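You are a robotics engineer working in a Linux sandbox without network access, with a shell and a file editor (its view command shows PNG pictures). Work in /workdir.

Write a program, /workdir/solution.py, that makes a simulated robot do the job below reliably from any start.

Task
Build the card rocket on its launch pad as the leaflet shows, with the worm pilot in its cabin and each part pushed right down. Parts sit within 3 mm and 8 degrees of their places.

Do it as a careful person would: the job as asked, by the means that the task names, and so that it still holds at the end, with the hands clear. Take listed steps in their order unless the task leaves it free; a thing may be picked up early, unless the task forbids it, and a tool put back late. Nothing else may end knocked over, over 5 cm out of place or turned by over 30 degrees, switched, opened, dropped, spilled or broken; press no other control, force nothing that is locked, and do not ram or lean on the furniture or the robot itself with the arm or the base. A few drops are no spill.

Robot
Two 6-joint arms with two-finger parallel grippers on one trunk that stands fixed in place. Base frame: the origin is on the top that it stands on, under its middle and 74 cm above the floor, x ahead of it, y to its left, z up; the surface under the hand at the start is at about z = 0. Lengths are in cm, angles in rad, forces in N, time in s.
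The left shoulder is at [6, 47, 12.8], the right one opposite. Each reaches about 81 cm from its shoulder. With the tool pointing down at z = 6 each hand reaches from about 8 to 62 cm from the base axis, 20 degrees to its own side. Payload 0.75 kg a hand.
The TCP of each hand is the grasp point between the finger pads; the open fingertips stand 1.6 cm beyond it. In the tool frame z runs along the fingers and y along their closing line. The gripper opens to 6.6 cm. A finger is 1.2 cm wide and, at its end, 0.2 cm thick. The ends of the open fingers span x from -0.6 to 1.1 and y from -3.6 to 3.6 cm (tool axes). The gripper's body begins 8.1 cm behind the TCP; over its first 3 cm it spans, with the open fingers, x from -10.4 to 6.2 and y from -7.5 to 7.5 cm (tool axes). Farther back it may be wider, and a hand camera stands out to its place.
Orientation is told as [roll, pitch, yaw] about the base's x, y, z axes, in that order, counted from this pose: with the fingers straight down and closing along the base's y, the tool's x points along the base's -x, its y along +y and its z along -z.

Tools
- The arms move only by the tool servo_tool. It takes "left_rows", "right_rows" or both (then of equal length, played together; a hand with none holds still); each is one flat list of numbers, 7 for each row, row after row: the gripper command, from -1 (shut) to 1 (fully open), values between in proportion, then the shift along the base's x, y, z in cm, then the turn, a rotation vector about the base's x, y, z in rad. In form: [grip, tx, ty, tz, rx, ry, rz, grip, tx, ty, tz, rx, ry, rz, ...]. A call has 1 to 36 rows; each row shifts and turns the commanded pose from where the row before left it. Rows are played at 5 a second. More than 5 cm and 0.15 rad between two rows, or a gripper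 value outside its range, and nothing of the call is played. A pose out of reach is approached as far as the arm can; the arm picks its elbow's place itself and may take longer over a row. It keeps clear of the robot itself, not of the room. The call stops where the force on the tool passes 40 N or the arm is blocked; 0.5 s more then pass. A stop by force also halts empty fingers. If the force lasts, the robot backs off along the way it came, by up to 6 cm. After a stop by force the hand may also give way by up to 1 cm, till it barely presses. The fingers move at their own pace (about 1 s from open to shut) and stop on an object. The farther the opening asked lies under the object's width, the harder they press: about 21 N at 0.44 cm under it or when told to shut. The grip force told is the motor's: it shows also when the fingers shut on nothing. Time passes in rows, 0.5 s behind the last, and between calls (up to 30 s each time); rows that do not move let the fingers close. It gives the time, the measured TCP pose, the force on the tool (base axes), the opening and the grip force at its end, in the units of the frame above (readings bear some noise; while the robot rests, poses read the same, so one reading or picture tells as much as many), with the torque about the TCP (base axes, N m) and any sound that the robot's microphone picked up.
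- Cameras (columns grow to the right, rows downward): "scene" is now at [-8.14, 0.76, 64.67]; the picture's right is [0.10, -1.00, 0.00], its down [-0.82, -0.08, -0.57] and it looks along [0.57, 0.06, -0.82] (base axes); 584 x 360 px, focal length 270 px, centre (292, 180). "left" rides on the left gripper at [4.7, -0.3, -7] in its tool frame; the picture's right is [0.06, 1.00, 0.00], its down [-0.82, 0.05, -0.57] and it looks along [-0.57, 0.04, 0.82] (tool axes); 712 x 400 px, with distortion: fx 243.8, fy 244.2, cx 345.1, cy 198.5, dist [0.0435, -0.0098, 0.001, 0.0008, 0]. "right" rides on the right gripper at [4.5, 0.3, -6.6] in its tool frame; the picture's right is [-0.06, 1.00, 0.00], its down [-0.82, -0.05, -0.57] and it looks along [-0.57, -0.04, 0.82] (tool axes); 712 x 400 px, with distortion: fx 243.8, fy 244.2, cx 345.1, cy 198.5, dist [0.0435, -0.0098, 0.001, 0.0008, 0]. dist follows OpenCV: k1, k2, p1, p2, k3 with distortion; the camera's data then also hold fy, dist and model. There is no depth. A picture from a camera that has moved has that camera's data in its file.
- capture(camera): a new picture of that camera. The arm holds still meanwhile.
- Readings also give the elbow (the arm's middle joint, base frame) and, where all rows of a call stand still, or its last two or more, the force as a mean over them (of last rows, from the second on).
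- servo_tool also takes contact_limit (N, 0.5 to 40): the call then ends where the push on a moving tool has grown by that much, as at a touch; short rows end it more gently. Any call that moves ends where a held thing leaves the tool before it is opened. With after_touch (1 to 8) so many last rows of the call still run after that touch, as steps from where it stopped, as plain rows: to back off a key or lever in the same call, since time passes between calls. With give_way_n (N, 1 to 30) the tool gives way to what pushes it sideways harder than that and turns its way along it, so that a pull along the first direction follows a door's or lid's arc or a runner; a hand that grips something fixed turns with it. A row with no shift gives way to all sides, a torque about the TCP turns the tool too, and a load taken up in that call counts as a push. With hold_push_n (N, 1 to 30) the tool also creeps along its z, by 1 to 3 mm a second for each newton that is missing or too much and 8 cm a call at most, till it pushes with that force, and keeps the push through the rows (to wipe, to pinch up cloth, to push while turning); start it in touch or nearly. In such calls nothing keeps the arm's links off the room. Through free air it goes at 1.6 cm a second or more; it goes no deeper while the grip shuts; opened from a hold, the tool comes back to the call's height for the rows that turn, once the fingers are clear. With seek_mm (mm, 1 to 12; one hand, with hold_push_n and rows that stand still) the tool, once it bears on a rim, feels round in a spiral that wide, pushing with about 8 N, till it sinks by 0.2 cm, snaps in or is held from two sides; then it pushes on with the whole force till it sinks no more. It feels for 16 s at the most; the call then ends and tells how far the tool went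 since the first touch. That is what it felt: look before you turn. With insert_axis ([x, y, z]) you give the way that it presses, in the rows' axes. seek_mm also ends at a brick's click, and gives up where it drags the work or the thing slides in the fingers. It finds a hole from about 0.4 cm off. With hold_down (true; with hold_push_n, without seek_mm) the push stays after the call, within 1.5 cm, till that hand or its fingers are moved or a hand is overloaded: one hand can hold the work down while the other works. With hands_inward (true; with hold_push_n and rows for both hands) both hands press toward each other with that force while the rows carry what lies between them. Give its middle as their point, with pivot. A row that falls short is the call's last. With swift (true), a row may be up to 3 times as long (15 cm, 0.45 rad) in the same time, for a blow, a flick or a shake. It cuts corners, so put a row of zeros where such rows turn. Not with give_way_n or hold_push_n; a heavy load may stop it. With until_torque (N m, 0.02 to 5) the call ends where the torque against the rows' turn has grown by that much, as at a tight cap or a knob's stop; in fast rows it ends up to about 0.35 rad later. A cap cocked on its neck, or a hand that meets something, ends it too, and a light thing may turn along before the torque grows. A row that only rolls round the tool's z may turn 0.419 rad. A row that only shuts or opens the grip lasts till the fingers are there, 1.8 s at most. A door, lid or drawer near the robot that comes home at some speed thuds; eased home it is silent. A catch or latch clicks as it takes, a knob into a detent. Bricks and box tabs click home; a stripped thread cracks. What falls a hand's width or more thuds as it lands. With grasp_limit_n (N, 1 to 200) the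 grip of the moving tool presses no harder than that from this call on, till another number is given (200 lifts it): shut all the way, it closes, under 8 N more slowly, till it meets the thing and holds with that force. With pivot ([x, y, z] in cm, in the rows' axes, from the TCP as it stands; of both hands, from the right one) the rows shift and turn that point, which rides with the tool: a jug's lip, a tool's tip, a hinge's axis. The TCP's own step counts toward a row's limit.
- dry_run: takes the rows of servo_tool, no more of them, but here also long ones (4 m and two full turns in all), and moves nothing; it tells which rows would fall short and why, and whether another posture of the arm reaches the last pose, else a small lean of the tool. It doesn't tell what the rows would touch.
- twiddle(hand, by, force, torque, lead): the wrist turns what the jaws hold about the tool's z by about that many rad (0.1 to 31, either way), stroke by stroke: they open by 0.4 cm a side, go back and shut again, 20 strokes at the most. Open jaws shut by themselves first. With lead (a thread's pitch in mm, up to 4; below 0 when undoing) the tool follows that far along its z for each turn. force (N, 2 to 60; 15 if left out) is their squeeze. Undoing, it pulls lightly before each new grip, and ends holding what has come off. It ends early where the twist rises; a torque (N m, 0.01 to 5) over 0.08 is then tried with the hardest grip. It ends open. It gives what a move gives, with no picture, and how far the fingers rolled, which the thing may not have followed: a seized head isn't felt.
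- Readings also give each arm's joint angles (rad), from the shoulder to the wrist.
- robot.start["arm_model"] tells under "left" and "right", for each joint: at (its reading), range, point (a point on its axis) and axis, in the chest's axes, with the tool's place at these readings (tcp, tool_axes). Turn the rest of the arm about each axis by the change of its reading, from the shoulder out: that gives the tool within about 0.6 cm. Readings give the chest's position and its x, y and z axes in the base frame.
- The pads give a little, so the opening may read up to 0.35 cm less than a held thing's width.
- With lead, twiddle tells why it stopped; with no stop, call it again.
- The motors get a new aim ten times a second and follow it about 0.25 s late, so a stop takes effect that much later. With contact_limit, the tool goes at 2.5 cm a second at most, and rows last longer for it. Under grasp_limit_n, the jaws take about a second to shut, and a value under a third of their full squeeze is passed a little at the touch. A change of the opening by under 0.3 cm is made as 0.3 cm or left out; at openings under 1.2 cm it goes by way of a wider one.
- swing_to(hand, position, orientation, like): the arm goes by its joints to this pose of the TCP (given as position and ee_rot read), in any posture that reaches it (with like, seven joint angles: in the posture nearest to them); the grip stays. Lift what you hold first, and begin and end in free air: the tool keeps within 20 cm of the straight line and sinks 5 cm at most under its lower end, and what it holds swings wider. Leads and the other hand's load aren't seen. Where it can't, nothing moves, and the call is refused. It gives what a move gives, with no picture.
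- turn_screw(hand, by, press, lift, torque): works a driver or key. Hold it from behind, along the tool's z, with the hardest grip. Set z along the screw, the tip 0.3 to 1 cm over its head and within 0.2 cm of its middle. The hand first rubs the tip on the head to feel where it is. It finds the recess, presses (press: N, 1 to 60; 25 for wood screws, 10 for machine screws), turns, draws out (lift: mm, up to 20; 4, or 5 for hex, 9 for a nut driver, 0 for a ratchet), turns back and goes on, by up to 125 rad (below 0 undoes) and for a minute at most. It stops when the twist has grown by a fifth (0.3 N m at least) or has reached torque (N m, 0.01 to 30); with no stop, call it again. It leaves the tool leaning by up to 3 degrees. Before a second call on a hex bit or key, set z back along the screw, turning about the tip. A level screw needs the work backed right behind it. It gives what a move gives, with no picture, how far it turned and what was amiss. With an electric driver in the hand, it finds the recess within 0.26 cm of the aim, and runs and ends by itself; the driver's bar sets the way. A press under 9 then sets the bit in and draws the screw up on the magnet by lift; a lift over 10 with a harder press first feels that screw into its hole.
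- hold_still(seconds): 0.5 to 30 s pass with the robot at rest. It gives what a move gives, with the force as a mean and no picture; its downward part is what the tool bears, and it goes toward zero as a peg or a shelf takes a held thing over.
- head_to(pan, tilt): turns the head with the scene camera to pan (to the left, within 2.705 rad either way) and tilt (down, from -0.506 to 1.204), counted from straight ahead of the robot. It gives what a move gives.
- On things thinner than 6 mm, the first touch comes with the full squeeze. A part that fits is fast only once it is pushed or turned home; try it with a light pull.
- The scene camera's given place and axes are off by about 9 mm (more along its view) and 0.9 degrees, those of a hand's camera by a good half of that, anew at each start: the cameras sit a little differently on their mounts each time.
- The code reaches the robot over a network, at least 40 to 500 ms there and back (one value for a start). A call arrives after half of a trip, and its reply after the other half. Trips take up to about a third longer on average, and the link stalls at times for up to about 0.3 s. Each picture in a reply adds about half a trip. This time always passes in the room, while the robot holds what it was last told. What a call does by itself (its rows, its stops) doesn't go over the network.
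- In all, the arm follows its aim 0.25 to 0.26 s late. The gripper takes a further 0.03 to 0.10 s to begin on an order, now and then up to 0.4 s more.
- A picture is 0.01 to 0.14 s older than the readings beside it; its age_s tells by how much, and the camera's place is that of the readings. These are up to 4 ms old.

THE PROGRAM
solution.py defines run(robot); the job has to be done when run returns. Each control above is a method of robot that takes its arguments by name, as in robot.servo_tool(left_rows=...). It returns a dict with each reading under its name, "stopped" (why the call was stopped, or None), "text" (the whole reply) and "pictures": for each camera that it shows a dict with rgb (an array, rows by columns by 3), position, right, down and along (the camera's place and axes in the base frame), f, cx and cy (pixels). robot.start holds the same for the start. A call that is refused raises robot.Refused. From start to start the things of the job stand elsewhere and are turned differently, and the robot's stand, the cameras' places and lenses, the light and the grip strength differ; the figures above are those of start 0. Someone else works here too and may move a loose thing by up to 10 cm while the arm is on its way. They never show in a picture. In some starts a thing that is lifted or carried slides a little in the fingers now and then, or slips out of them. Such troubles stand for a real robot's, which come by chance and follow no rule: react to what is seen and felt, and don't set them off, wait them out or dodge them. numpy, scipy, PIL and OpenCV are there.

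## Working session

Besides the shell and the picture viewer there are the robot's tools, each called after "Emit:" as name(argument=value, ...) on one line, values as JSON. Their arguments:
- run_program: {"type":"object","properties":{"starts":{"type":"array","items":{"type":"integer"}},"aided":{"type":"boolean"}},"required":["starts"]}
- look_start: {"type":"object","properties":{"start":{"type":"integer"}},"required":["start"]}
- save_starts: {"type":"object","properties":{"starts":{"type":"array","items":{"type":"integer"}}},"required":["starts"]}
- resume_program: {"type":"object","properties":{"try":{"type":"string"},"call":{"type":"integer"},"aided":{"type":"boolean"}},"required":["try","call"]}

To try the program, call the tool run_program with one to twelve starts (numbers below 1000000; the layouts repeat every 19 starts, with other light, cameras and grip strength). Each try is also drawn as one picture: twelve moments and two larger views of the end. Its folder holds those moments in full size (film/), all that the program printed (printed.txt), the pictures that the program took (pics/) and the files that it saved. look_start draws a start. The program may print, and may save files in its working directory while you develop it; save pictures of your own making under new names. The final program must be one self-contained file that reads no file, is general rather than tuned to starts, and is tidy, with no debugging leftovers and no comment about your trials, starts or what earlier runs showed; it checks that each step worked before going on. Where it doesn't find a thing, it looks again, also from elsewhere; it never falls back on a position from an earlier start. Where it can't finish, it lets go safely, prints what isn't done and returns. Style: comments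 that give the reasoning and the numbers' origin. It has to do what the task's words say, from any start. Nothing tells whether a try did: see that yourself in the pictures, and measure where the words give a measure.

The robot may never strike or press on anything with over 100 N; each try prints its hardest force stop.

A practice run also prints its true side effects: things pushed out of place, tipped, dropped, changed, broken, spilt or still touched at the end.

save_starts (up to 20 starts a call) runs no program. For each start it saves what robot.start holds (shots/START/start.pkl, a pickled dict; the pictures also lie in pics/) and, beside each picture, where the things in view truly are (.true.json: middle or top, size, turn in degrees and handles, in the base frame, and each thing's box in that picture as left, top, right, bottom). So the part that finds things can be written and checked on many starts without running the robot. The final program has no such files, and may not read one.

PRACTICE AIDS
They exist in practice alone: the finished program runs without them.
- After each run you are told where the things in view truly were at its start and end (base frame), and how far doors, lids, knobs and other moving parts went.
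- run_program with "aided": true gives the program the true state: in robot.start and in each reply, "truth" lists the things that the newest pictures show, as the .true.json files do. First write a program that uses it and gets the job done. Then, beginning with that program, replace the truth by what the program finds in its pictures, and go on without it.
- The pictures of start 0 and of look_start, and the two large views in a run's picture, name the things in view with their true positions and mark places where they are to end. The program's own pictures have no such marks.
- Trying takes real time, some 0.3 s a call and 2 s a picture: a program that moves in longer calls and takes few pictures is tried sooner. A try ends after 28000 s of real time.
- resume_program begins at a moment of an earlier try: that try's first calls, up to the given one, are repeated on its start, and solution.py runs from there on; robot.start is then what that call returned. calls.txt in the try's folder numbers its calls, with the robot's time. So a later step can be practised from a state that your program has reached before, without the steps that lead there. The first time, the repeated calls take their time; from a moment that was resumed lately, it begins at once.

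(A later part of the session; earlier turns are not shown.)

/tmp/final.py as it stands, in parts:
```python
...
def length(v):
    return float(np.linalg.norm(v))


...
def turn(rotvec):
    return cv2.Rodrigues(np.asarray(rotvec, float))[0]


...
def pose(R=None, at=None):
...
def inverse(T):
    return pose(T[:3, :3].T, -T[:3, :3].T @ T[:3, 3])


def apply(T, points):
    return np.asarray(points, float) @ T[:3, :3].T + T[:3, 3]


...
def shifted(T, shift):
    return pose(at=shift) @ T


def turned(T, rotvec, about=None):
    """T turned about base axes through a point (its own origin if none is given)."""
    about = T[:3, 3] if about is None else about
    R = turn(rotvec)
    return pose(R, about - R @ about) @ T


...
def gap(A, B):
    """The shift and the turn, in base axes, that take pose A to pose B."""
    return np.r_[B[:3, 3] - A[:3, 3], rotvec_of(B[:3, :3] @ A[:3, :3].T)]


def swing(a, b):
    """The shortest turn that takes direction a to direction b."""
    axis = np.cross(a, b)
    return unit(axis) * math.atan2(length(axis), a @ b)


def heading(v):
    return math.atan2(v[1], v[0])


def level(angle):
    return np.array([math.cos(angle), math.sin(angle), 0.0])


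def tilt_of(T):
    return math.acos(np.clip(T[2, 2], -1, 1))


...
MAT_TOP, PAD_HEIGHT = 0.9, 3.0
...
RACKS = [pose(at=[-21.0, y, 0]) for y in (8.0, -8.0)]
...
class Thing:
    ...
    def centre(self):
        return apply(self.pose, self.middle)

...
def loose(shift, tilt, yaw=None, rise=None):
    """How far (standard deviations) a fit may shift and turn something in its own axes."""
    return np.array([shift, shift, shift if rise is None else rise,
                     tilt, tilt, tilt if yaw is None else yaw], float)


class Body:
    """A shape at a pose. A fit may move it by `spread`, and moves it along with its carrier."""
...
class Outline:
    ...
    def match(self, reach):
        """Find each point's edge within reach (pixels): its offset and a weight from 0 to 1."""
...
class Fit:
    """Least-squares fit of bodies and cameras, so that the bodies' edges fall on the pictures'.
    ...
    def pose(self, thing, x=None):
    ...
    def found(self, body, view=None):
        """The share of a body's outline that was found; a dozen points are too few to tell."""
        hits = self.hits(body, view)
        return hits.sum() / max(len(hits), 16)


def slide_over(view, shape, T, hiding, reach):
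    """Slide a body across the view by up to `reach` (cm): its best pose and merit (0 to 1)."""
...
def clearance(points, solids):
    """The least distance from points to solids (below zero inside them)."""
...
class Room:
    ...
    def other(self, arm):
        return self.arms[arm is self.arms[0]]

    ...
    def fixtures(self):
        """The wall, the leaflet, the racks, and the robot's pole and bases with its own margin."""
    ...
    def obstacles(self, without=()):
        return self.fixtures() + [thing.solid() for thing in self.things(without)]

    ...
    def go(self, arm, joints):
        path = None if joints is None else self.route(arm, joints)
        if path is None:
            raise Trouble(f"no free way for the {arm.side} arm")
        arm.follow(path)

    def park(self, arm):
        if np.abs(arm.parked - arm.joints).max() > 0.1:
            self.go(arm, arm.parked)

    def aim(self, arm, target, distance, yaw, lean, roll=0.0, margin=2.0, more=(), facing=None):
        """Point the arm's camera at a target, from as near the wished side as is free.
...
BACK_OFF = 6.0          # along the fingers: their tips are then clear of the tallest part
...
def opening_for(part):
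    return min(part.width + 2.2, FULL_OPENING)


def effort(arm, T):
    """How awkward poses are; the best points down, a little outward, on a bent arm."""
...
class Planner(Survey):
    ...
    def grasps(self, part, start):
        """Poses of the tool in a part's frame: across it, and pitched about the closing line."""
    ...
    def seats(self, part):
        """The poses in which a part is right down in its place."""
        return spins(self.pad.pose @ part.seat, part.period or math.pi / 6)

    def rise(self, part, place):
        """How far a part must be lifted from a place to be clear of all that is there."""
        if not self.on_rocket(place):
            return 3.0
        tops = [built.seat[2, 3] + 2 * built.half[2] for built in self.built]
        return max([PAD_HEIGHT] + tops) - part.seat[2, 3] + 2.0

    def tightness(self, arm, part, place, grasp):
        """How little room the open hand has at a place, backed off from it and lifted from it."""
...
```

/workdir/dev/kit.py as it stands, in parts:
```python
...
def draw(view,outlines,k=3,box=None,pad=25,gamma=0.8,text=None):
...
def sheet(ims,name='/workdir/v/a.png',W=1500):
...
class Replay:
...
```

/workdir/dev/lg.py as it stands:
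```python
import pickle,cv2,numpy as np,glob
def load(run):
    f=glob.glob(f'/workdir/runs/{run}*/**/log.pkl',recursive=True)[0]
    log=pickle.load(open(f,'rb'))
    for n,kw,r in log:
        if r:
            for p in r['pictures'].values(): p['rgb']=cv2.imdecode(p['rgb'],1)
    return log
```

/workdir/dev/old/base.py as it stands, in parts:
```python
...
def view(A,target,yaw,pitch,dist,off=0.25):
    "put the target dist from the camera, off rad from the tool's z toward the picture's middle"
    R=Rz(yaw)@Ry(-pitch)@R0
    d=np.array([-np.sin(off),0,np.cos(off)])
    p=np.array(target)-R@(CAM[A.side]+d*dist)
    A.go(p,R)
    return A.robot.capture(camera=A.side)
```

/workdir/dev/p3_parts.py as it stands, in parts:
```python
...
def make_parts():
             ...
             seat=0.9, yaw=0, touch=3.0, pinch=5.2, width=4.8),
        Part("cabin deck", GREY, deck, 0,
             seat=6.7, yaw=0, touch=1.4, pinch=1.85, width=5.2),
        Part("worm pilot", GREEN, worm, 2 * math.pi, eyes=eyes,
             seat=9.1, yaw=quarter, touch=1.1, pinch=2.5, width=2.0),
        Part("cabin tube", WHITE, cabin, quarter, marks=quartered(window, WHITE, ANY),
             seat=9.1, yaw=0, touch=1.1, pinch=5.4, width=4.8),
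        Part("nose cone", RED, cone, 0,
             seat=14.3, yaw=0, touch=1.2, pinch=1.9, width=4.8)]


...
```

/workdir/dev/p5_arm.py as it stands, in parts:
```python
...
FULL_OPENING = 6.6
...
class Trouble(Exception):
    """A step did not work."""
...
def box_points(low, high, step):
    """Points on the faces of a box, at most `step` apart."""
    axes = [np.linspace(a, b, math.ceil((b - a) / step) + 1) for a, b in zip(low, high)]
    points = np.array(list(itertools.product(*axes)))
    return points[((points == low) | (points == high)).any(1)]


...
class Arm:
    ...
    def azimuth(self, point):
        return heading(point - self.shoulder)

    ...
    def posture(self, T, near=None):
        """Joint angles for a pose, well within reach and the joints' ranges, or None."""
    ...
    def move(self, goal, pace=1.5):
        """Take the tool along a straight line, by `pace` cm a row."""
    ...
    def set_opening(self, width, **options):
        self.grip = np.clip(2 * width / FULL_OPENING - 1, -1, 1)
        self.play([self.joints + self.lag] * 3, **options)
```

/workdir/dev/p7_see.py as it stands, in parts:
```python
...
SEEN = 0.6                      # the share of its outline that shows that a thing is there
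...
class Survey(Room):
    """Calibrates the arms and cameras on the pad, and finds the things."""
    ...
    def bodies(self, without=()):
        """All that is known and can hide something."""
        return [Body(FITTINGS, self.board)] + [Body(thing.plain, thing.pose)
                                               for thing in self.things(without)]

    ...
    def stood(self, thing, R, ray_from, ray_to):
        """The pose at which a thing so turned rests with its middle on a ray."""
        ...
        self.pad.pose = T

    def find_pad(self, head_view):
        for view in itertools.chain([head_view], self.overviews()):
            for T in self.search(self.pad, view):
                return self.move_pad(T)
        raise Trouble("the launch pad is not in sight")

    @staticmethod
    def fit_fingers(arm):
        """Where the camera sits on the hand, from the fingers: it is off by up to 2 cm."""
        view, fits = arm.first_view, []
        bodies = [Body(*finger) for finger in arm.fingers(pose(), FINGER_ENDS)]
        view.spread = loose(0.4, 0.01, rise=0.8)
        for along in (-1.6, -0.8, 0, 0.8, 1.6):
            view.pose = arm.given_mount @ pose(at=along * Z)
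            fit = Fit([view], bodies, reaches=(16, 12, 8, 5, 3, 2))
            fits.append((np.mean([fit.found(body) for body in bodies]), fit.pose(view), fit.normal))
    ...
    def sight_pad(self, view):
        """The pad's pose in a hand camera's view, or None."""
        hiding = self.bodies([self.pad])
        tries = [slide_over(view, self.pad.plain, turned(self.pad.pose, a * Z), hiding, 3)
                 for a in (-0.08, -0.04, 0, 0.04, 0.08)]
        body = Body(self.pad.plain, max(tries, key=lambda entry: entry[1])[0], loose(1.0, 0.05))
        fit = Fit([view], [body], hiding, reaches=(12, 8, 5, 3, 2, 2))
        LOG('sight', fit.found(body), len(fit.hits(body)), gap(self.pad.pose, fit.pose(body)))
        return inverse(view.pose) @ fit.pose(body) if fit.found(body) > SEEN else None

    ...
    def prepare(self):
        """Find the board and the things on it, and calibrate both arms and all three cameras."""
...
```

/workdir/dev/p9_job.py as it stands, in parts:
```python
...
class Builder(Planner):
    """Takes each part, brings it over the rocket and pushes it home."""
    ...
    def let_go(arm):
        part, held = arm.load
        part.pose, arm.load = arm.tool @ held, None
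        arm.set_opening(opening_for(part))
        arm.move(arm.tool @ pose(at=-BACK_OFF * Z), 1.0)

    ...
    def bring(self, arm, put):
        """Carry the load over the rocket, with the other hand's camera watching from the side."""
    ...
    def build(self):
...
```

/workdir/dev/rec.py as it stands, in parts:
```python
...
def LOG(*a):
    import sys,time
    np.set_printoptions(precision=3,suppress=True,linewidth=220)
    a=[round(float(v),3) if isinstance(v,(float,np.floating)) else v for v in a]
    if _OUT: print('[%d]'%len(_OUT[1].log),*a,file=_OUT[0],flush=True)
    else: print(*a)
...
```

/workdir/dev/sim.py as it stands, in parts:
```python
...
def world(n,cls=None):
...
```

```bash
cd /workdir; python3 - <<'E'
import glob,re,numpy as np
rows=[]
for f in sorted(glob.glob('runs/0[23]*/out.txt')):
    S=[l for l in open(f) if ' sight ' in l]
    for k,l in enumerate(S):
        m=re.match(r'\[(\d+)\] sight (\S+) (\d+) \[(.*)\]',l)
        if not m: continue
        g=np.array(m[4].split(),float); rows.append((np.linalg.norm(g[:3]),float(m[2]),f[5:-8],k,g))
rows.sort(key=lambda r:-r[0]); print(len(rows))
for r in rows[:14]: print('%.1f'%r[0],*r[1:])
print('low'); 
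for r in sorted(rows,key=lambda r:r[1])[:10]: print('%.1f'%r[0],*r[1:])
E
```

```text
1179
3.6 0.942 023_start55 0 [-1.029 -3.3    1.153 -0.086  0.069  0.09 ]
3.6 1.0 021_start29 0 [-3.398 -1.114  0.562 -0.051  0.058  0.034]
3.6 0.987 026_start29 0 [-3.389 -1.129  0.545 -0.051  0.058  0.034]
3.5 0.905 023_start49 0 [ 3.42   0.582 -0.296  0.075 -0.084 -0.061]
3.0 0.997 029_start1910 0 [-2.633 -1.261  0.596 -0.053  0.056  0.031]
2.9 0.935 028_start5 7 [ 2.778 -0.706 -0.4   -0.07  -0.055  0.059]
2.9 0.928 027_start5 7 [ 2.761 -0.726 -0.423 -0.07  -0.055  0.057]
2.9 0.994 024_start1003 0 [-1.319e+00 -2.509e+00  5.170e-01 -1.600e-02 -1.000e-03  3.400e-02]
2.8 0.997 031_start5710 7 [-2.218 -1.743 -0.346 -0.003  0.068 -0.065]
2.8 0.982 029_start1910 7 [-2.03  -1.959 -0.326 -0.003  0.066 -0.071]
2.8 0.973 031_start5709 0 [-2.611 -0.995  0.496 -0.042  0.051 -0.017]
2.8 0.961 025_start1012 7 [ 2.624 -0.844 -0.469 -0.07  -0.057  0.058]
2.7 0.985 031_start5714 8 [-1.989 -1.697  0.667 -0.008  0.04  -0.022]
2.7 0.862 029_start1906 7 [-1.70e-01 -2.60e+00 -6.15e-01 -4.90e-02  1.00e-03 -0.00e+00]
low
1.5 0.353 028_start11 7 [ 1.302 -0.599  0.59   0.023 -0.02   0.076]
1.5 0.373 023_start49 7 [ 1.334 -0.484  0.614  0.026 -0.018  0.08 ]
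2.1 0.423 031_start5714 7 [-1.939  0.832 -0.403 -0.016  0.018 -0.039]
1.9 0.45 024_start1002 7 [-1.646  0.781 -0.394 -0.014  0.012 -0.04 ]
1.7 0.467 026_start1002 7 [-1.579  0.352 -0.367 -0.014  0.01  -0.041]
0.2 0.637 023_start51 2 [ 0.047  0.164 -0.111  0.001  0.005  0.002]
0.1 0.731 026_start1009 13 [-0.127  0.033  0.038 -0.002 -0.002  0.002]
0.2 0.762 025_start1009 13 [-0.138  0.035  0.048 -0.001 -0.001  0.002]
2.5 0.763 023_start51 0 [-2.121e+00  1.391e+00  6.400e-02 -1.000e-03  3.000e-03 -1.600e-02]
0.1 0.776 027_start2 13 [-0.118  0.039  0.032 -0.002 -0.002  0.001]
```

```bash
cd /workdir/dev; cat > t83.py <<'E'
"first sightings of the pad: try other searches"
from kit import *
import kit,os
os.chdir('/tmp'); kit.LOG=lambda *a:None; ims=[]
class Done(BaseException): pass
for run in sys.argv[1:]:
    R=Replay(load(run)); S=Builder(R); old=Survey.sight_pad; n=[0]
    def sp(self,view):
        n[0]+=1
        if n[0]<8: return old(self,view)
        hiding=self.bodies([self.pad])
        for reach in (3,5):
            for a in (-0.08,-0.04,0,0.04,0.08):
                T,m=slide_over(view,self.pad.plain,turned(self.pad.pose,a*Z),hiding,reach)
                b=Body(self.pad.plain,T,loose(1.0,0.05)); f=Fit([view],[b],hiding,reaches=(12,8,5,3,2,2))
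                print(run,reach,a,'%.2f %.2f'%(m,f.found(b)),gap(self.pad.pose,T)[:3],gap(self.pad.pose,f.pose(b)))
        b=Body(self.pad.plain,self.pad.pose); ims.append(draw(view,Fit([view],[b],hiding,reaches=(2,)).outlines,k=1.5,pad=60))
        raise Done
    Survey.sight_pad=sp
    try: S.prepare()
    except Done: pass
    except EOFError as e: print(run,e)
    Survey.sight_pad=old
sheet(ims)
E
timeout 500 python3 t83.py 031_start5714 028_start11 026_start1002
```

```text
031_start5714 3 -0.08 0.38 0.42 [-2.119  1.11   0.154] [-1.939  0.832 -0.403 -0.016  0.018 -0.039]
031_start5714 3 -0.04 0.32 0.99 [-1.189 -1.177 -1.119] [-1.882 -2.151 -0.282 -0.014  0.029 -0.041]
031_start5714 3 0 0.33 0.99 [-1.806 -0.845 -1.08 ] [-1.882 -2.151 -0.281 -0.014  0.029 -0.041]
031_start5714 3 0.04 0.34 0.99 [-1.478 -1.221 -1.224] [-1.882 -2.151 -0.281 -0.014  0.029 -0.04 ]
031_start5714 3 0.08 0.31 0.99 [-1.189 -1.177 -1.119] [-1.882 -2.151 -0.281 -0.014  0.029 -0.04 ]
031_start5714 5 -0.08 0.41 0.99 [-2.663 -0.991 -1.371] [-1.882 -2.151 -0.282 -0.014  0.029 -0.041]
031_start5714 5 -0.04 0.38 0.99 [-1.273 -1.333 -1.235] [-1.882 -2.151 -0.281 -0.014  0.029 -0.041]
031_start5714 5 0 0.45 0.99 [-1.683 -1.111 -1.211] [-1.882 -2.151 -0.281 -0.014  0.029 -0.041]
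031_start5714 5 0.04 0.37 0.99 [-1.683 -1.111 -1.211] [-1.882 -2.151 -0.281 -0.014  0.029 -0.04 ]
031_start5714 5 0.08 0.33 0.99 [-1.517 -0.799 -0.976] [-1.882 -2.151 -0.28  -0.014  0.029 -0.04 ]
028_start11 3 -0.08 0.23 0.92 [0.132 1.445 1.054] [ 0.678  2.312  0.713  0.015 -0.016  0.069]
028_start11 3 -0.04 0.23 0.92 [0.337 1.307 1.04 ] [ 0.678  2.312  0.712  0.015 -0.016  0.069]
028_start11 3 0 0.26 0.92 [0.337 1.307 1.04 ] [ 0.678  2.313  0.712  0.015 -0.016  0.069]
028_start11 3 0.04 0.26 0.92 [0.542 1.168 1.027] [ 0.678  2.313  0.712  0.015 -0.016  0.069]
028_start11 3 0.08 0.28 0.36 [ 1.608 -0.704  0.244] [ 1.197 -0.077  0.597  0.024 -0.021  0.076]
028_start11 5 -0.08 0.26 0.92 [0.031 1.729 1.223] [ 0.678  2.312  0.712  0.015 -0.016  0.069]
028_start11 5 -0.04 0.29 0.92 [0.443 1.453 1.193] [ 0.678  2.312  0.712  0.015 -0.016  0.069]
028_start11 5 0 0.35 0.92 [0.443 1.453 1.193] [ 0.678  2.313  0.712  0.015 -0.016  0.069]
028_start11 5 0.04 0.33 0.92 [1.066 1.464 1.482] [ 0.678  2.313  0.712  0.015 -0.016  0.069]
028_start11 5 0.08 0.33 0.92 [-0.176  2.293  1.572] [ 0.678  2.314  0.711  0.015 -0.016  0.069]
026_start1002 3 -0.08 0.42 0.43 [-1.699  0.917  0.125] [-1.591  0.761 -0.376 -0.014  0.009 -0.041]
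026_start1002 3 -0.04 0.38 0.99 [-0.926 -1.131 -1.013] [-1.562 -2.043 -0.23  -0.013  0.023 -0.043]
026_start1002 3 0 0.41 0.99 [-1.308 -1.327 -1.237] [-1.562 -2.043 -0.23  -0.013  0.023 -0.043]
026_start1002 3 0.04 0.38 0.99 [-1.22  -1.171 -1.12 ] [-1.562 -2.043 -0.229 -0.013  0.023 -0.043]
026_start1002 3 0.08 0.33 0.99 [-0.926 -1.131 -1.013] [-1.562 -2.043 -0.229 -0.013  0.023 -0.043]
026_start1002 5 -0.08 0.47 0.99 [-1.719 -1.1   -1.209] [-1.561 -2.043 -0.23  -0.013  0.023 -0.043]
026_start1002 5 -0.04 0.46 0.99 [-1.719 -1.1   -1.209] [-1.562 -2.043 -0.23  -0.013  0.023 -0.043]
026_start1002 5 0 0.47 0.99 [-1.133 -1.016 -1.001] [-1.562 -2.043 -0.229 -0.013  0.023 -0.043]
026_start1002 5 0.04 0.43 0.99 [-1.133 -1.016 -1.001] [-1.562 -2.043 -0.229 -0.013  0.023 -0.043]
026_start1002 5 0.08 0.39 0.99 [-1.133 -1.016 -1.001] [-1.562 -2.043 -0.229 -0.013  0.023 -0.043]
```

View /workdir/v/a.png

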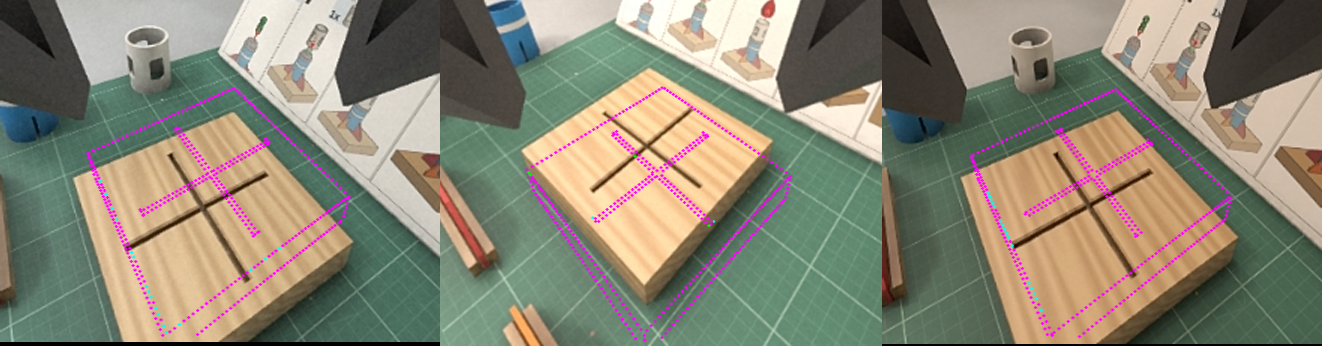

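```bash
cd /workdir/dev; python3 - <<'E'
s=open('p7_see.py').read()
old=s[s.index("        hiding = self.bodies([self.pad])\n        tries = [slide_over"):s.index("    @staticmethod\n    def ripple")]
new='''        hiding, tries = self.bodies([self.pad]), []
        # Before the calibration it shows up to 4 cm and 0.09 rad from where it is expected.
        for reach, yaw in itertools.product((3, 5), (0, -0.04, 0.04, -0.08, 0.08)):
            T = slide_over(view, self.pad.plain, turned(self.pad.pose, yaw * Z), hiding, reach)[0]
            body = Body(self.pad.plain, T, loose(1.0, 0.05))
            fit = Fit([view], [body], hiding, reaches=(12, 8, 5, 3, 2, 2))
            tries.append((fit.found(body), fit.pose(body)))
            if tries[-1][0] > 0.8:
                break
        share, T = max(tries, key=first)
        LOG('sight', share, len(tries), gap(self.pad.pose, T))
        return inverse(view.pose) @ T if share > SEEN else None

'''
s=s.replace(old,new); open('p7_see.py','w').write(s)
E
cat e10.py; cat t51.py
```

```text
class Dropper(Builder):
    def __init__(s,robot):
        Builder.__init__(s,robot); g=np.random.default_rng(int(abs(np.asarray(robot.start['pictures']['scene']['rgb'],int).sum())))
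        ks=g.choice([2,3,4,5,6],2,replace=False); s.todo={s.parts[k].name:st for k,st in zip(ks,g.permutation(['carry','hover']))}; LOG('INJECT plan',s.todo)
    def drop(s,arm,stage):
        p=arm.load[0]
        if s.todo.get(p.name)!=stage: return
        del s.todo[p.name]; LOG('INJECT drop',stage,p.name,apply(arm.tool@arm.load[1],p.middle))
        for grip in (np.clip(2*(p.width+.5)/6.6-1,-1,1),-1,-1):
            r=s.robot.servo_tool(**{arm.side+'_rows':[float(grip),0,0,0,0,0,0]*4}); arm.hear(r)
        r=s.robot.capture(camera='scene'); LOG('INJECT truth',[(t['centre'],t['yaw'],t['tilt']) for t in r['truth'] if t['name'] in p.name])
        arm.lag=np.zeros(6); raise Trouble('the held thing left the tool')
    def go(s,arm,joints):
        if arm.load and s.todo.get(arm.load[0].name)=='carry':
            path=s.route(arm,joints); arm.follow(path[:max(len(path)//2,1)]); s.drop(arm,'carry')
        Builder.go(s,arm,joints)
    def take_aim(s,arm):
        s.drop(arm,'hover'); return Builder.take_aim(s,arm)
def TRUE(S,part):
    T={}
    for n,kw,r in S.robot.log[-8:]:
        if r.get('truth'): T=r['truth']
    pad=[t for t in T if t['name']=='launch pad']; ts=[t for t in T if t['name'] in part.name]
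    if not pad or not ts: return None
    return [((np.array(t['centre'])-pad[0]['centre']-part.seat[:3,3]-part.middle+[0,0,1.5]).round(2).tolist(),t['yaw']-pad[0]['yaw'],t['tilt']) for t in ts]
def run(robot):
    robot=Rec(robot)
    try:
        S=Dropper(robot); S.build(); S.finish(); LOG('BUILT',len(S.built))
    except SystemExit: LOG('BUILT',len(S.built))
    except Exception:
        import traceback; LOG(traceback.format_exc())
    finally: robot.save()
from sim import *
kit.LOG=lambda *a:None
def carry(S,p,plan,watch):
    _,arm,grasp,place=plan; w=S.other(arm)
    S.park(w); arm.opening=opening_for(p); S.go(arm,arm.posture(p.pose@grasp@pose(at=-BACK_OFF*Z))); arm.move(p.pose@grasp); arm.load=p,inverse(grasp); arm.opening=p.width
    arm.move(shifted(arm.tool,3*Z)); S.check_load=lambda a:None
    if watch: S.bring(arm,place@grasp)
    else: S.go(arm,arm.posture(shifted(place,3*Z)@grasp))
    d=apply(place,2*Z)-(w.tool@w.mount)[:3,3]
    t='%s c%.1f T%.0f L%.0f'%(arm.side[0],plan[0],math.degrees(math.acos(-(p.pose@grasp)[2,2])),math.degrees(math.acos(-(place@grasp)[2,2])))
    if watch: t+=' f%.2f'%abs(unit(d)@(place@grasp)[:3,1])
    else: t+=' ASIDE tilt%.0f ->'%math.degrees(tilt_of(place))
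    arm.move(place@grasp); arm.load=None; p.pose=place if watch or tilt_of(place)>.5 else S.stood(p,turn(swing(place[:3,2],Z))@place[:3,:3],apply(place,p.middle)+Z,apply(place,p.middle)); arm.opening=opening_for(p); arm.move(arm.tool@pose(at=-BACK_OFF*Z))
    return t
for n in map(int,sys.argv[1:]):
    S=world(n); row=[]; t0=time.time()
    for p in S.parts:
        t=''
        if p.pose is None: t='hid'
        else:
          try:
            plan=S.plan(p,S.seats(p))
            if not plan:
                plan=S.detour(p)
                if plan: t=carry(S,p,plan,False)+' '; plan=S.plan(p,S.seats(p))
            t+=carry(S,p,plan,True) if plan else 'NOPLAN'
          except Trouble as e: t+=str(e).upper()
        for a in S.arms: a.load=None
        row.append(t); p.pose=S.pad.pose@p.seat; S.built.append(p)
        for a in S.arms:
            try: S.park(a)
            except Trouble as t: row.append('PARK'); a.read=a.parked
    print(n,'%.0fs'%(time.time()-t0),' | '.join(row),flush=True)
```

```bash
cd /workdir/dev; cat > mc.py <<'E'
"mc.py first last : random layouts, perfect arms and eyes; the real planning loop"
from sim import *
import kit,traceback
kit.LOG=lambda *a:None
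class Ideal(Builder):
    def look_round(s):
        for a in s.arms: s.park(a)
    def update(s,v): pass
    def prepare(s): pass
    def check_load(s,a): pass
    def locate(s,part):
        arm=min(s.arms,key=lambda a:length(a.shoulder-part.centre)); s.park(s.other(arm)); arm.set_opening(FULL_OPENING); side=math.copysign(1,arm.shoulder[1]); spot=part.centre
        for d,yaw,lean in ((20,0.8*side,0.5),(17,-0.4*side*part.round,0.3)):
            if not s.aim(arm,spot,d,arm.azimuth(spot)+yaw,lean): raise Trouble('cannot inspect '+part.name)
    def pick(s,arm,part,grasp):
        part.tried.append((arm,part.pose@grasp)); s.park(s.other(arm)); arm.set_opening(opening_for(part)); j=arm.posture(part.pose@grasp)
        s.go(arm,arm.posture(part.pose@grasp@pose(at=-BACK_OFF*Z),j)); arm.move(part.pose@grasp); arm.opening=part.width
        if part.rack is None: part.rack=part.pose
        arm.load,arm.attempts=(part,inverse(grasp)),0; arm.move(shifted(arm.tool,s.rise(part,part.pose)*Z)); s.picks+=1
    def set_aside(s,part):
        Builder.set_aside(s,part); s.asides.append(part.name.split()[-1])
        if tilt_of(part.pose)<.5: part.pose=s.stood(part,turn(swing(part.pose[:3,2],Z))@part.pose[:3,:3],part.centre+Z,part.centre)
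    def insert(s,arm,put):
        arm.attempts+=1; s.bring(arm,put); arm.move(put); s.let_go(arm)
    def seat(s,arm,part): s.built.append(part)
    def attempt(s,step,*a):
        try: step(*a)
        except Trouble as t:
            s.troubles.append(str(t)+'@'+'>'.join(f.name for f in traceback.extract_tb(t.__traceback__)[1:4])); return False
        return True
def layout(seed):
    g=np.random.default_rng(seed); S=world(int(g.integers(19)),Ideal); S.picks=0; S.asides=[]; S.troubles=[]
    for a in S.arms:
        a.settle=lambda goal,*k,a=a: a.move(goal); a.push_down=lambda goal,*k,a=a,**kw: a.move(goal); a.play=lambda *k,**kw:None; a.opening=6.6
    S.board=pose(turn(g.uniform(-.11,.17)*Z),[g.uniform(33,46.5),g.uniform(-9.5,1.5),0])
    for p in S.parts: p.pose=None
    while True:
        at=np.array([-7.5,0.]); yaw=0
        if g.random()<.4: at=at+g.uniform(0,10)*level(g.uniform(0,7))[:2]; yaw=g.uniform(-1.57,1.57)*(g.random()<.6)
        S.pad.pose=S.board@pose(turn((yaw+math.pi/2)*Z),np.r_[at,MAT_TOP]); S.pad.pose=turned(S.pad.pose,math.pi*(S.pad.pose[0,1]>0)*Z)
        pts=apply(S.pad.pose,box_points([-7.5,-7.5,0],[7.5,7.5,3],1.5))
        if clearance(pts,S.fixtures())>.5: break
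    for k in (0,1): S.parts[k].pose=S.board@RACKS[k]@pose(turn(math.pi/2*Z),[0,0,1.2])
    for k in range(2,7):
        p=S.parts[k]; side=1 if k in(2,5) else -1
        while True:
            at=np.array([g.uniform(-24,3),side*g.uniform(14,26),0]); tilt=0
            if g.random()<.15:
                tilt=p.lying if k!=3 else 0; at=np.array([g.uniform(-24,3),side*g.uniform(23,32),0]) if g.random()<.6 else np.array([g.uniform(-34,-28),side*g.uniform(10,22),0])
            elif g.random()<.15: at=at+g.uniform(3,10)*level(g.uniform(0,7))
            at=apply(S.board,at); p.pose=S.stood(p,turn(g.uniform(0,7)*Z)@turn(tilt*X)@turn(g.uniform(0,7)*Z),at+Z,at)
            if clearance(apply(p.pose,p.plain.points),S.obstacles([p]))>.8: break
    return S
if __name__=='__main__':
  for seed in range(int(sys.argv[1]),int(sys.argv[2])):
    S=layout(seed); t=time.time()
    try: S.build()
    except Exception: print(seed,'CRASH',traceback.format_exc())
    p=S.parts[min(len(S.built),6)]
    print(seed,'OK' if len(S.built)==7 else 'FAIL %s at %s z %s'%(p.name,p.centre.round(0),p.pose[:3,2].round(1)),'pad',S.pad.pose[:2,3].round(0),'%.0fs'%(time.time()-t),S.asides,list(dict.fromkeys(S.troubles)),flush=True)
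E
export OMP_NUM_THREADS=1 OPENBLAS_NUM_THREADS=1; timeout 560 python3 mc.py 0 100 > /tmp/mc0.txt & timeout 560 python3 mc.py 100 200 > /tmp/mc1.txt; wait; cat /tmp/mc0.txt /tmp/mc1.txt | wc -l; grep -h -v "OK.*\[\]$" /tmp/mc0.txt /tmp/mc1.txt | cut -c1-300
```

```text
61
21 OK pad [35. -9.] 97s ['tube', 'tube', 'cone', 'cone'] ['the left camera cannot get a view of the rocket@advance>insert>bring']
116 FAIL nose cone at [ 44. -23.   3.] z [0. 0. 1.] pad [38. -0.] 95s [] ['the nose cone cannot be turned the right way@advance>set_aside>set_aside']
```

```bash
cd /workdir/dev; export OMP_NUM_THREADS=1 OPENBLAS_NUM_THREADS=1; (timeout 3000 python3 mc.py 200 400 > /tmp/mc2.txt 2>&1 &); cat > t84.py <<'E'
from mc import *
seed,k=int(sys.argv[1]),int(sys.argv[2]); S=layout(seed)
S.built=S.parts[:k]
for p in S.built: p.pose=S.pad.pose@p.seat
p=S.parts[k]; print('board',S.board[:2,3],heading(S.board[:,0]),'in board',apply(inverse(S.board),p.centre),'pad',apply(inverse(S.board),S.pad.pose[:3,3]))
for arm in S.arms:
    for name,place in [('take',p.pose),('put',S.seats(p)[0])]:
        G=S.grasps(p,place); e=effort(arm,place@G); o=np.argsort(e); o=o[e[o]<1.8]; t=np.array([S.tightness(arm,p,place,G[i]) for i in o]); ok=t<np.inf
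        print(arm.side,name,len(o),ok.sum(),np.sort((e[o]+t)[ok])[:5])
E
timeout 300 python3 t84.py 116 6
```

```text
board [45.922  0.959] 0.13553819209826226 in board [ -5.3   -23.259   3.3  ] pad [-7.5  0.   0.9]
left take 0 0 []
left put 128 0 []
right take 471 345 [0.225 0.226 0.227 0.23  0.232]
right put 129 0 []
```

```bash
cd /workdir/dev; export OMP_NUM_THREADS=1 OPENBLAS_NUM_THREADS=1; sed -i 's/seat=14.3, yaw=0, touch=1.2, pinch=1.9, width=4.8/seat=14.3, yaw=0, touch=1.2, pinch=2.05, width=4.8/' p3_parts.py; timeout 100 python3 t84.py 116 6; timeout 200 python3 mc.py 116 117; timeout 200 python3 mc.py 21 22; grep -h -A12 "plan nose" ../runs/03[1]*/out.txt ../runs/029*/out.txt | grep "took\|in hand" | cut -c1-120 | head -30
```

```text
board [45.922  0.959] 0.13553819209826226 in board [ -5.3   -23.259   3.3  ] pad [-7.5  0.   0.9]
left take 0 0 []
left put 127 96 [0.38  0.39  0.406 0.433 0.438]
right take 471 350 [0.161 0.162 0.163 0.166 0.169]
right put 129 98 [0.377 0.388 0.401 0.433 0.438]
116 OK pad [38. -0.] 7s [] []
21 OK pad [35. -9.] 74s ['tube', 'tube', 'cone'] ['the left camera cannot get a view of the rocket@advance>insert>bring']
[436] took [-0.02  -0.111  0.411] 4.67
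[438] in hand nose cone 0.876 [0.05  0.009 0.013] [ 0.007  0.017 -0.001] 4.67
[440] in hand nose cone 0.822 [ 0.013 -0.007 -0.012] [ 0.001 -0.005 -0.   ] 4.67
[390] took [0.031 0.035 0.066] 4.6
[392] in hand nose cone 0.904 [ 0.005 -0.01   0.191] [0.003 0.023 0.   ] 4.6
[394] in hand nose cone 0.872 [-0.     0.     0.009] [-0.     0.003  0.   ] 4.6
[413] took [0.097 0.105 0.199] 4.64
[415] in hand nose cone 0.851 [ 0.062 -0.012  0.157] [-0.     0.032  0.   ] 4.64
[417] in hand nose cone 0.88 [-0.003  0.003  0.   ] [-0.001 -0.001  0.   ] 4.64
[449] took [0.043 0.009 0.198] 4.64
[451] in hand nose cone 0.89 [-0.109 -0.011  0.159] [-0.008  0.019  0.002] 4.64
[453] in hand nose cone 0.919 [0.006 0.002 0.012] [-0.001  0.012  0.   ] 4.64
[463] took [0.023 0.088 0.252] 4.63
[465] in hand nose cone 0.881 [-0.004  0.004  0.183] [0.006 0.022 0.   ] 4.63
[467] in hand nose cone 0.838 [-0.01   0.002  0.02 ] [-0.001  0.007  0.   ] 4.63
[406] took [-0.011  0.091  0.26 ] 4.64
[408] in hand nose cone 0.837 [-0.031 -0.009  0.097] [-0.004  0.004  0.001] 4.64
[410] in hand nose cone 0.833 [-0.014  0.001  0.033] [-0.003  0.026  0.   ] 4.64
[464] took [ 0.088 -0.071  0.12 ] 4.65
[466] in hand nose cone 0.898 [-0.072 -0.022  0.226] [0.007 0.025 0.   ] 4.65
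[468] in hand nose cone 0.86 [-0.011  0.003  0.037] [-0.005  0.006  0.   ] 4.65
[424] took [0.16  0.09  0.231] 4.66
[426] in hand nose cone 0.883 [-0.033 -0.002  0.149] [-0.004  0.023  0.001] 4.66
[428] in hand nose cone 0.89 [-0.008 -0.001  0.018] [-0.     0.011  0.   ] 4.66
[432] took [-0.024  0.015  0.208] 4.64
[434] in hand nose cone 0.883 [-0.104  0.01   0.008] [ 0.009  0.019 -0.002] 4.64
[436] in hand nose cone 0.873 [ 0.039  0.002 -0.009] [-0.004 -0.01   0.001] 4.62
[421] took [ 0.009  0.033 -0.01 ] 4.66
[423] in hand nose cone 0.812 [-0.029 -0.013  0.056] [-0.     0.011  0.   ] 4.66
[425] in hand nose cone 0.831 [-0.008  0.003  0.034] [-0.003  0.018  0.001] 4.66
```

```bash
cd /workdir/dev; export OMP_NUM_THREADS=1 OPENBLAS_NUM_THREADS=1; sed -i 's/touch=1.2, pinch=2.05, width=4.8/touch=1.2, pinch=2.0, width=4.8/' p3_parts.py; timeout 100 python3 t84.py 116 6; cat > t85.py <<'E'
from mc import *
S=layout(int(sys.argv[1])); np.set_printoptions(precision=2)
def L(*a):
    if a[0] in('plan','aside'): print(*[round(x,2) if isinstance(x,float) else x for x in a],'| from',S.parts[len(S.built)].centre,S.parts[len(S.built)].pose[:3,2],flush=True)
kit.LOG=L
class T(list):
    def append(s,t): print('TROUBLE',t)
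S.troubles=T(); print('board',S.board[:2,3],heading(S.board[:,0]),'pad',S.pad.pose[:2,3],heading(S.pad.pose[:,0])); S.build()
E
timeout 300 python3 t85.py 21; cat /tmp/mc2.txt | wc -l;  grep -h -v "OK.*\[\]$" /tmp/mc2.txt | cut -c1-300
```

```text
board [45.922  0.959] 0.13553819209826226 in board [ -5.3   -23.259   3.3  ] pad [-7.5  0.   0.9]
left take 0 0 []
left put 128 96 [0.466 0.476 0.492 0.527 0.531]
right take 471 350 [0.181 0.182 0.183 0.186 0.189]
right put 129 98 [0.462 0.474 0.486 0.526 0.531]
board [42.58 -8.52] 0.059637168279871075 pad [35.1  -8.97] 1.6304334950747676
plan red fin card right 0.03 put [-0.01  0.2  -0.98] [ 0.06 -0.98 -0.2 ] at [35.1  -8.97  3.  ] | from [21.14 -1.79  3.6 ] [0. 0. 1.]
plan orange fin card right 0.04 put [ 0.2   0.01 -0.98] [-0.98 -0.06 -0.2 ] at [35.1  -8.97  3.  ] | from [ 22.1  -17.76   3.6 ] [0. 0. 1.]
aside slit tube right 1.18 put [-0.06 -0.11 -0.99] [-0.5  -0.86  0.13] at [13.44 -7.25  2.4 ] [-0.5  -0.87  0.  ] | from [11.95  2.04  2.4 ] [-1.    0.01  0.  ]
plan slit tube right 1.03 put [ 0.53 -0.37 -0.76] [ 0.63 -0.44  0.64] at [35.1  -8.97  4.8 ] | from [ 11.64 -10.37   2.4 ] [-0.5  -0.87  0.  ]
TROUBLE the left camera cannot get a view of the rocket@advance>insert>bring
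plan slit tube right 0.56 put [ 0.53 -0.37 -0.76] [ 0.63 -0.44  0.64] at [35.1  -8.97  4.8 ] | from [ 11.64 -10.37   2.4 ] [-0.5  -0.87  0.  ]
TROUBLE the left camera cannot get a view of the rocket@advance>insert>bring
aside slit tube right 0.44 put [ 0.28  0.58 -0.76] [0.34 0.69 0.64] at [ 11.64 -10.37   0.  ] [-0. -0.  1.] | from [ 11.64 -10.37   2.4 ] [-0.5  -0.87  0.  ]
plan slit tube right 0.0 put [ 0.07  0.19 -0.98] [-0.35 -0.92 -0.2 ] at [35.1  -8.97  4.8 ] | from [ 11.64 -10.37   3.6 ] [0. 0. 1.]
plan cabin deck right 0.63 put [ 0.09  0.18 -0.98] [-0.44 -0.88 -0.2 ] at [35.1  -8.97 10.6 ] | from [ 25.72 -33.82   1.75] [0. 0. 1.]
plan worm pilot right 0.1 put [ 0.08  0.05 -1.  ] [-0.83 -0.55 -0.1 ] at [35.1  -8.97 13.  ] | from [ 28.95 -28.66   3.39] [0. 0. 1.]
plan cabin tube right 0.26 put [ 0.32  0.36 -0.88] [-0.58 -0.66 -0.48] at [35.1  -8.97 13.  ] | from [29.97 13.9   3.2 ] [0. 0. 1.]
aside nose cone right 1.32 put [ 0.    0.11 -0.99] [-0.   -0.99 -0.11] at [ 12.35 -25.48   3.02] [ 0.    0.95 -0.31] | from [ 29.03 -40.66   2.  ] [ 0.12 -0.94 -0.31]
plan nose cone left 1.78 put [-0.02 -0.84 -0.54] [-0.01 -0.54  0.84] at [35.1  -8.97 18.2 ] | from [ 12.35 -22.35   2.  ] [ 0.    0.95 -0.31]
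5
203 FAIL slit tube at [5. 6. 2.] z [ 0.4 -0.9  0. ] pad [ 23. -15.] 150s [] ['the slit tube cannot be turned the right way@advance>set_aside>set_aside']
```

```bash
pgrep -af mc.py; cat /tmp/mc2.txt | wc -l; grep -v "OK.*\[\]$" /tmp/mc2.txt | head -40
```

```text
23100 timeout 3000 python3 mc.py 200 400
7
203 FAIL slit tube at [5. 6. 2.] z [ 0.4 -0.9  0. ] pad [ 23. -15.] 150s [] ['the slit tube cannot be turned the right way@advance>set_aside>set_aside']
```

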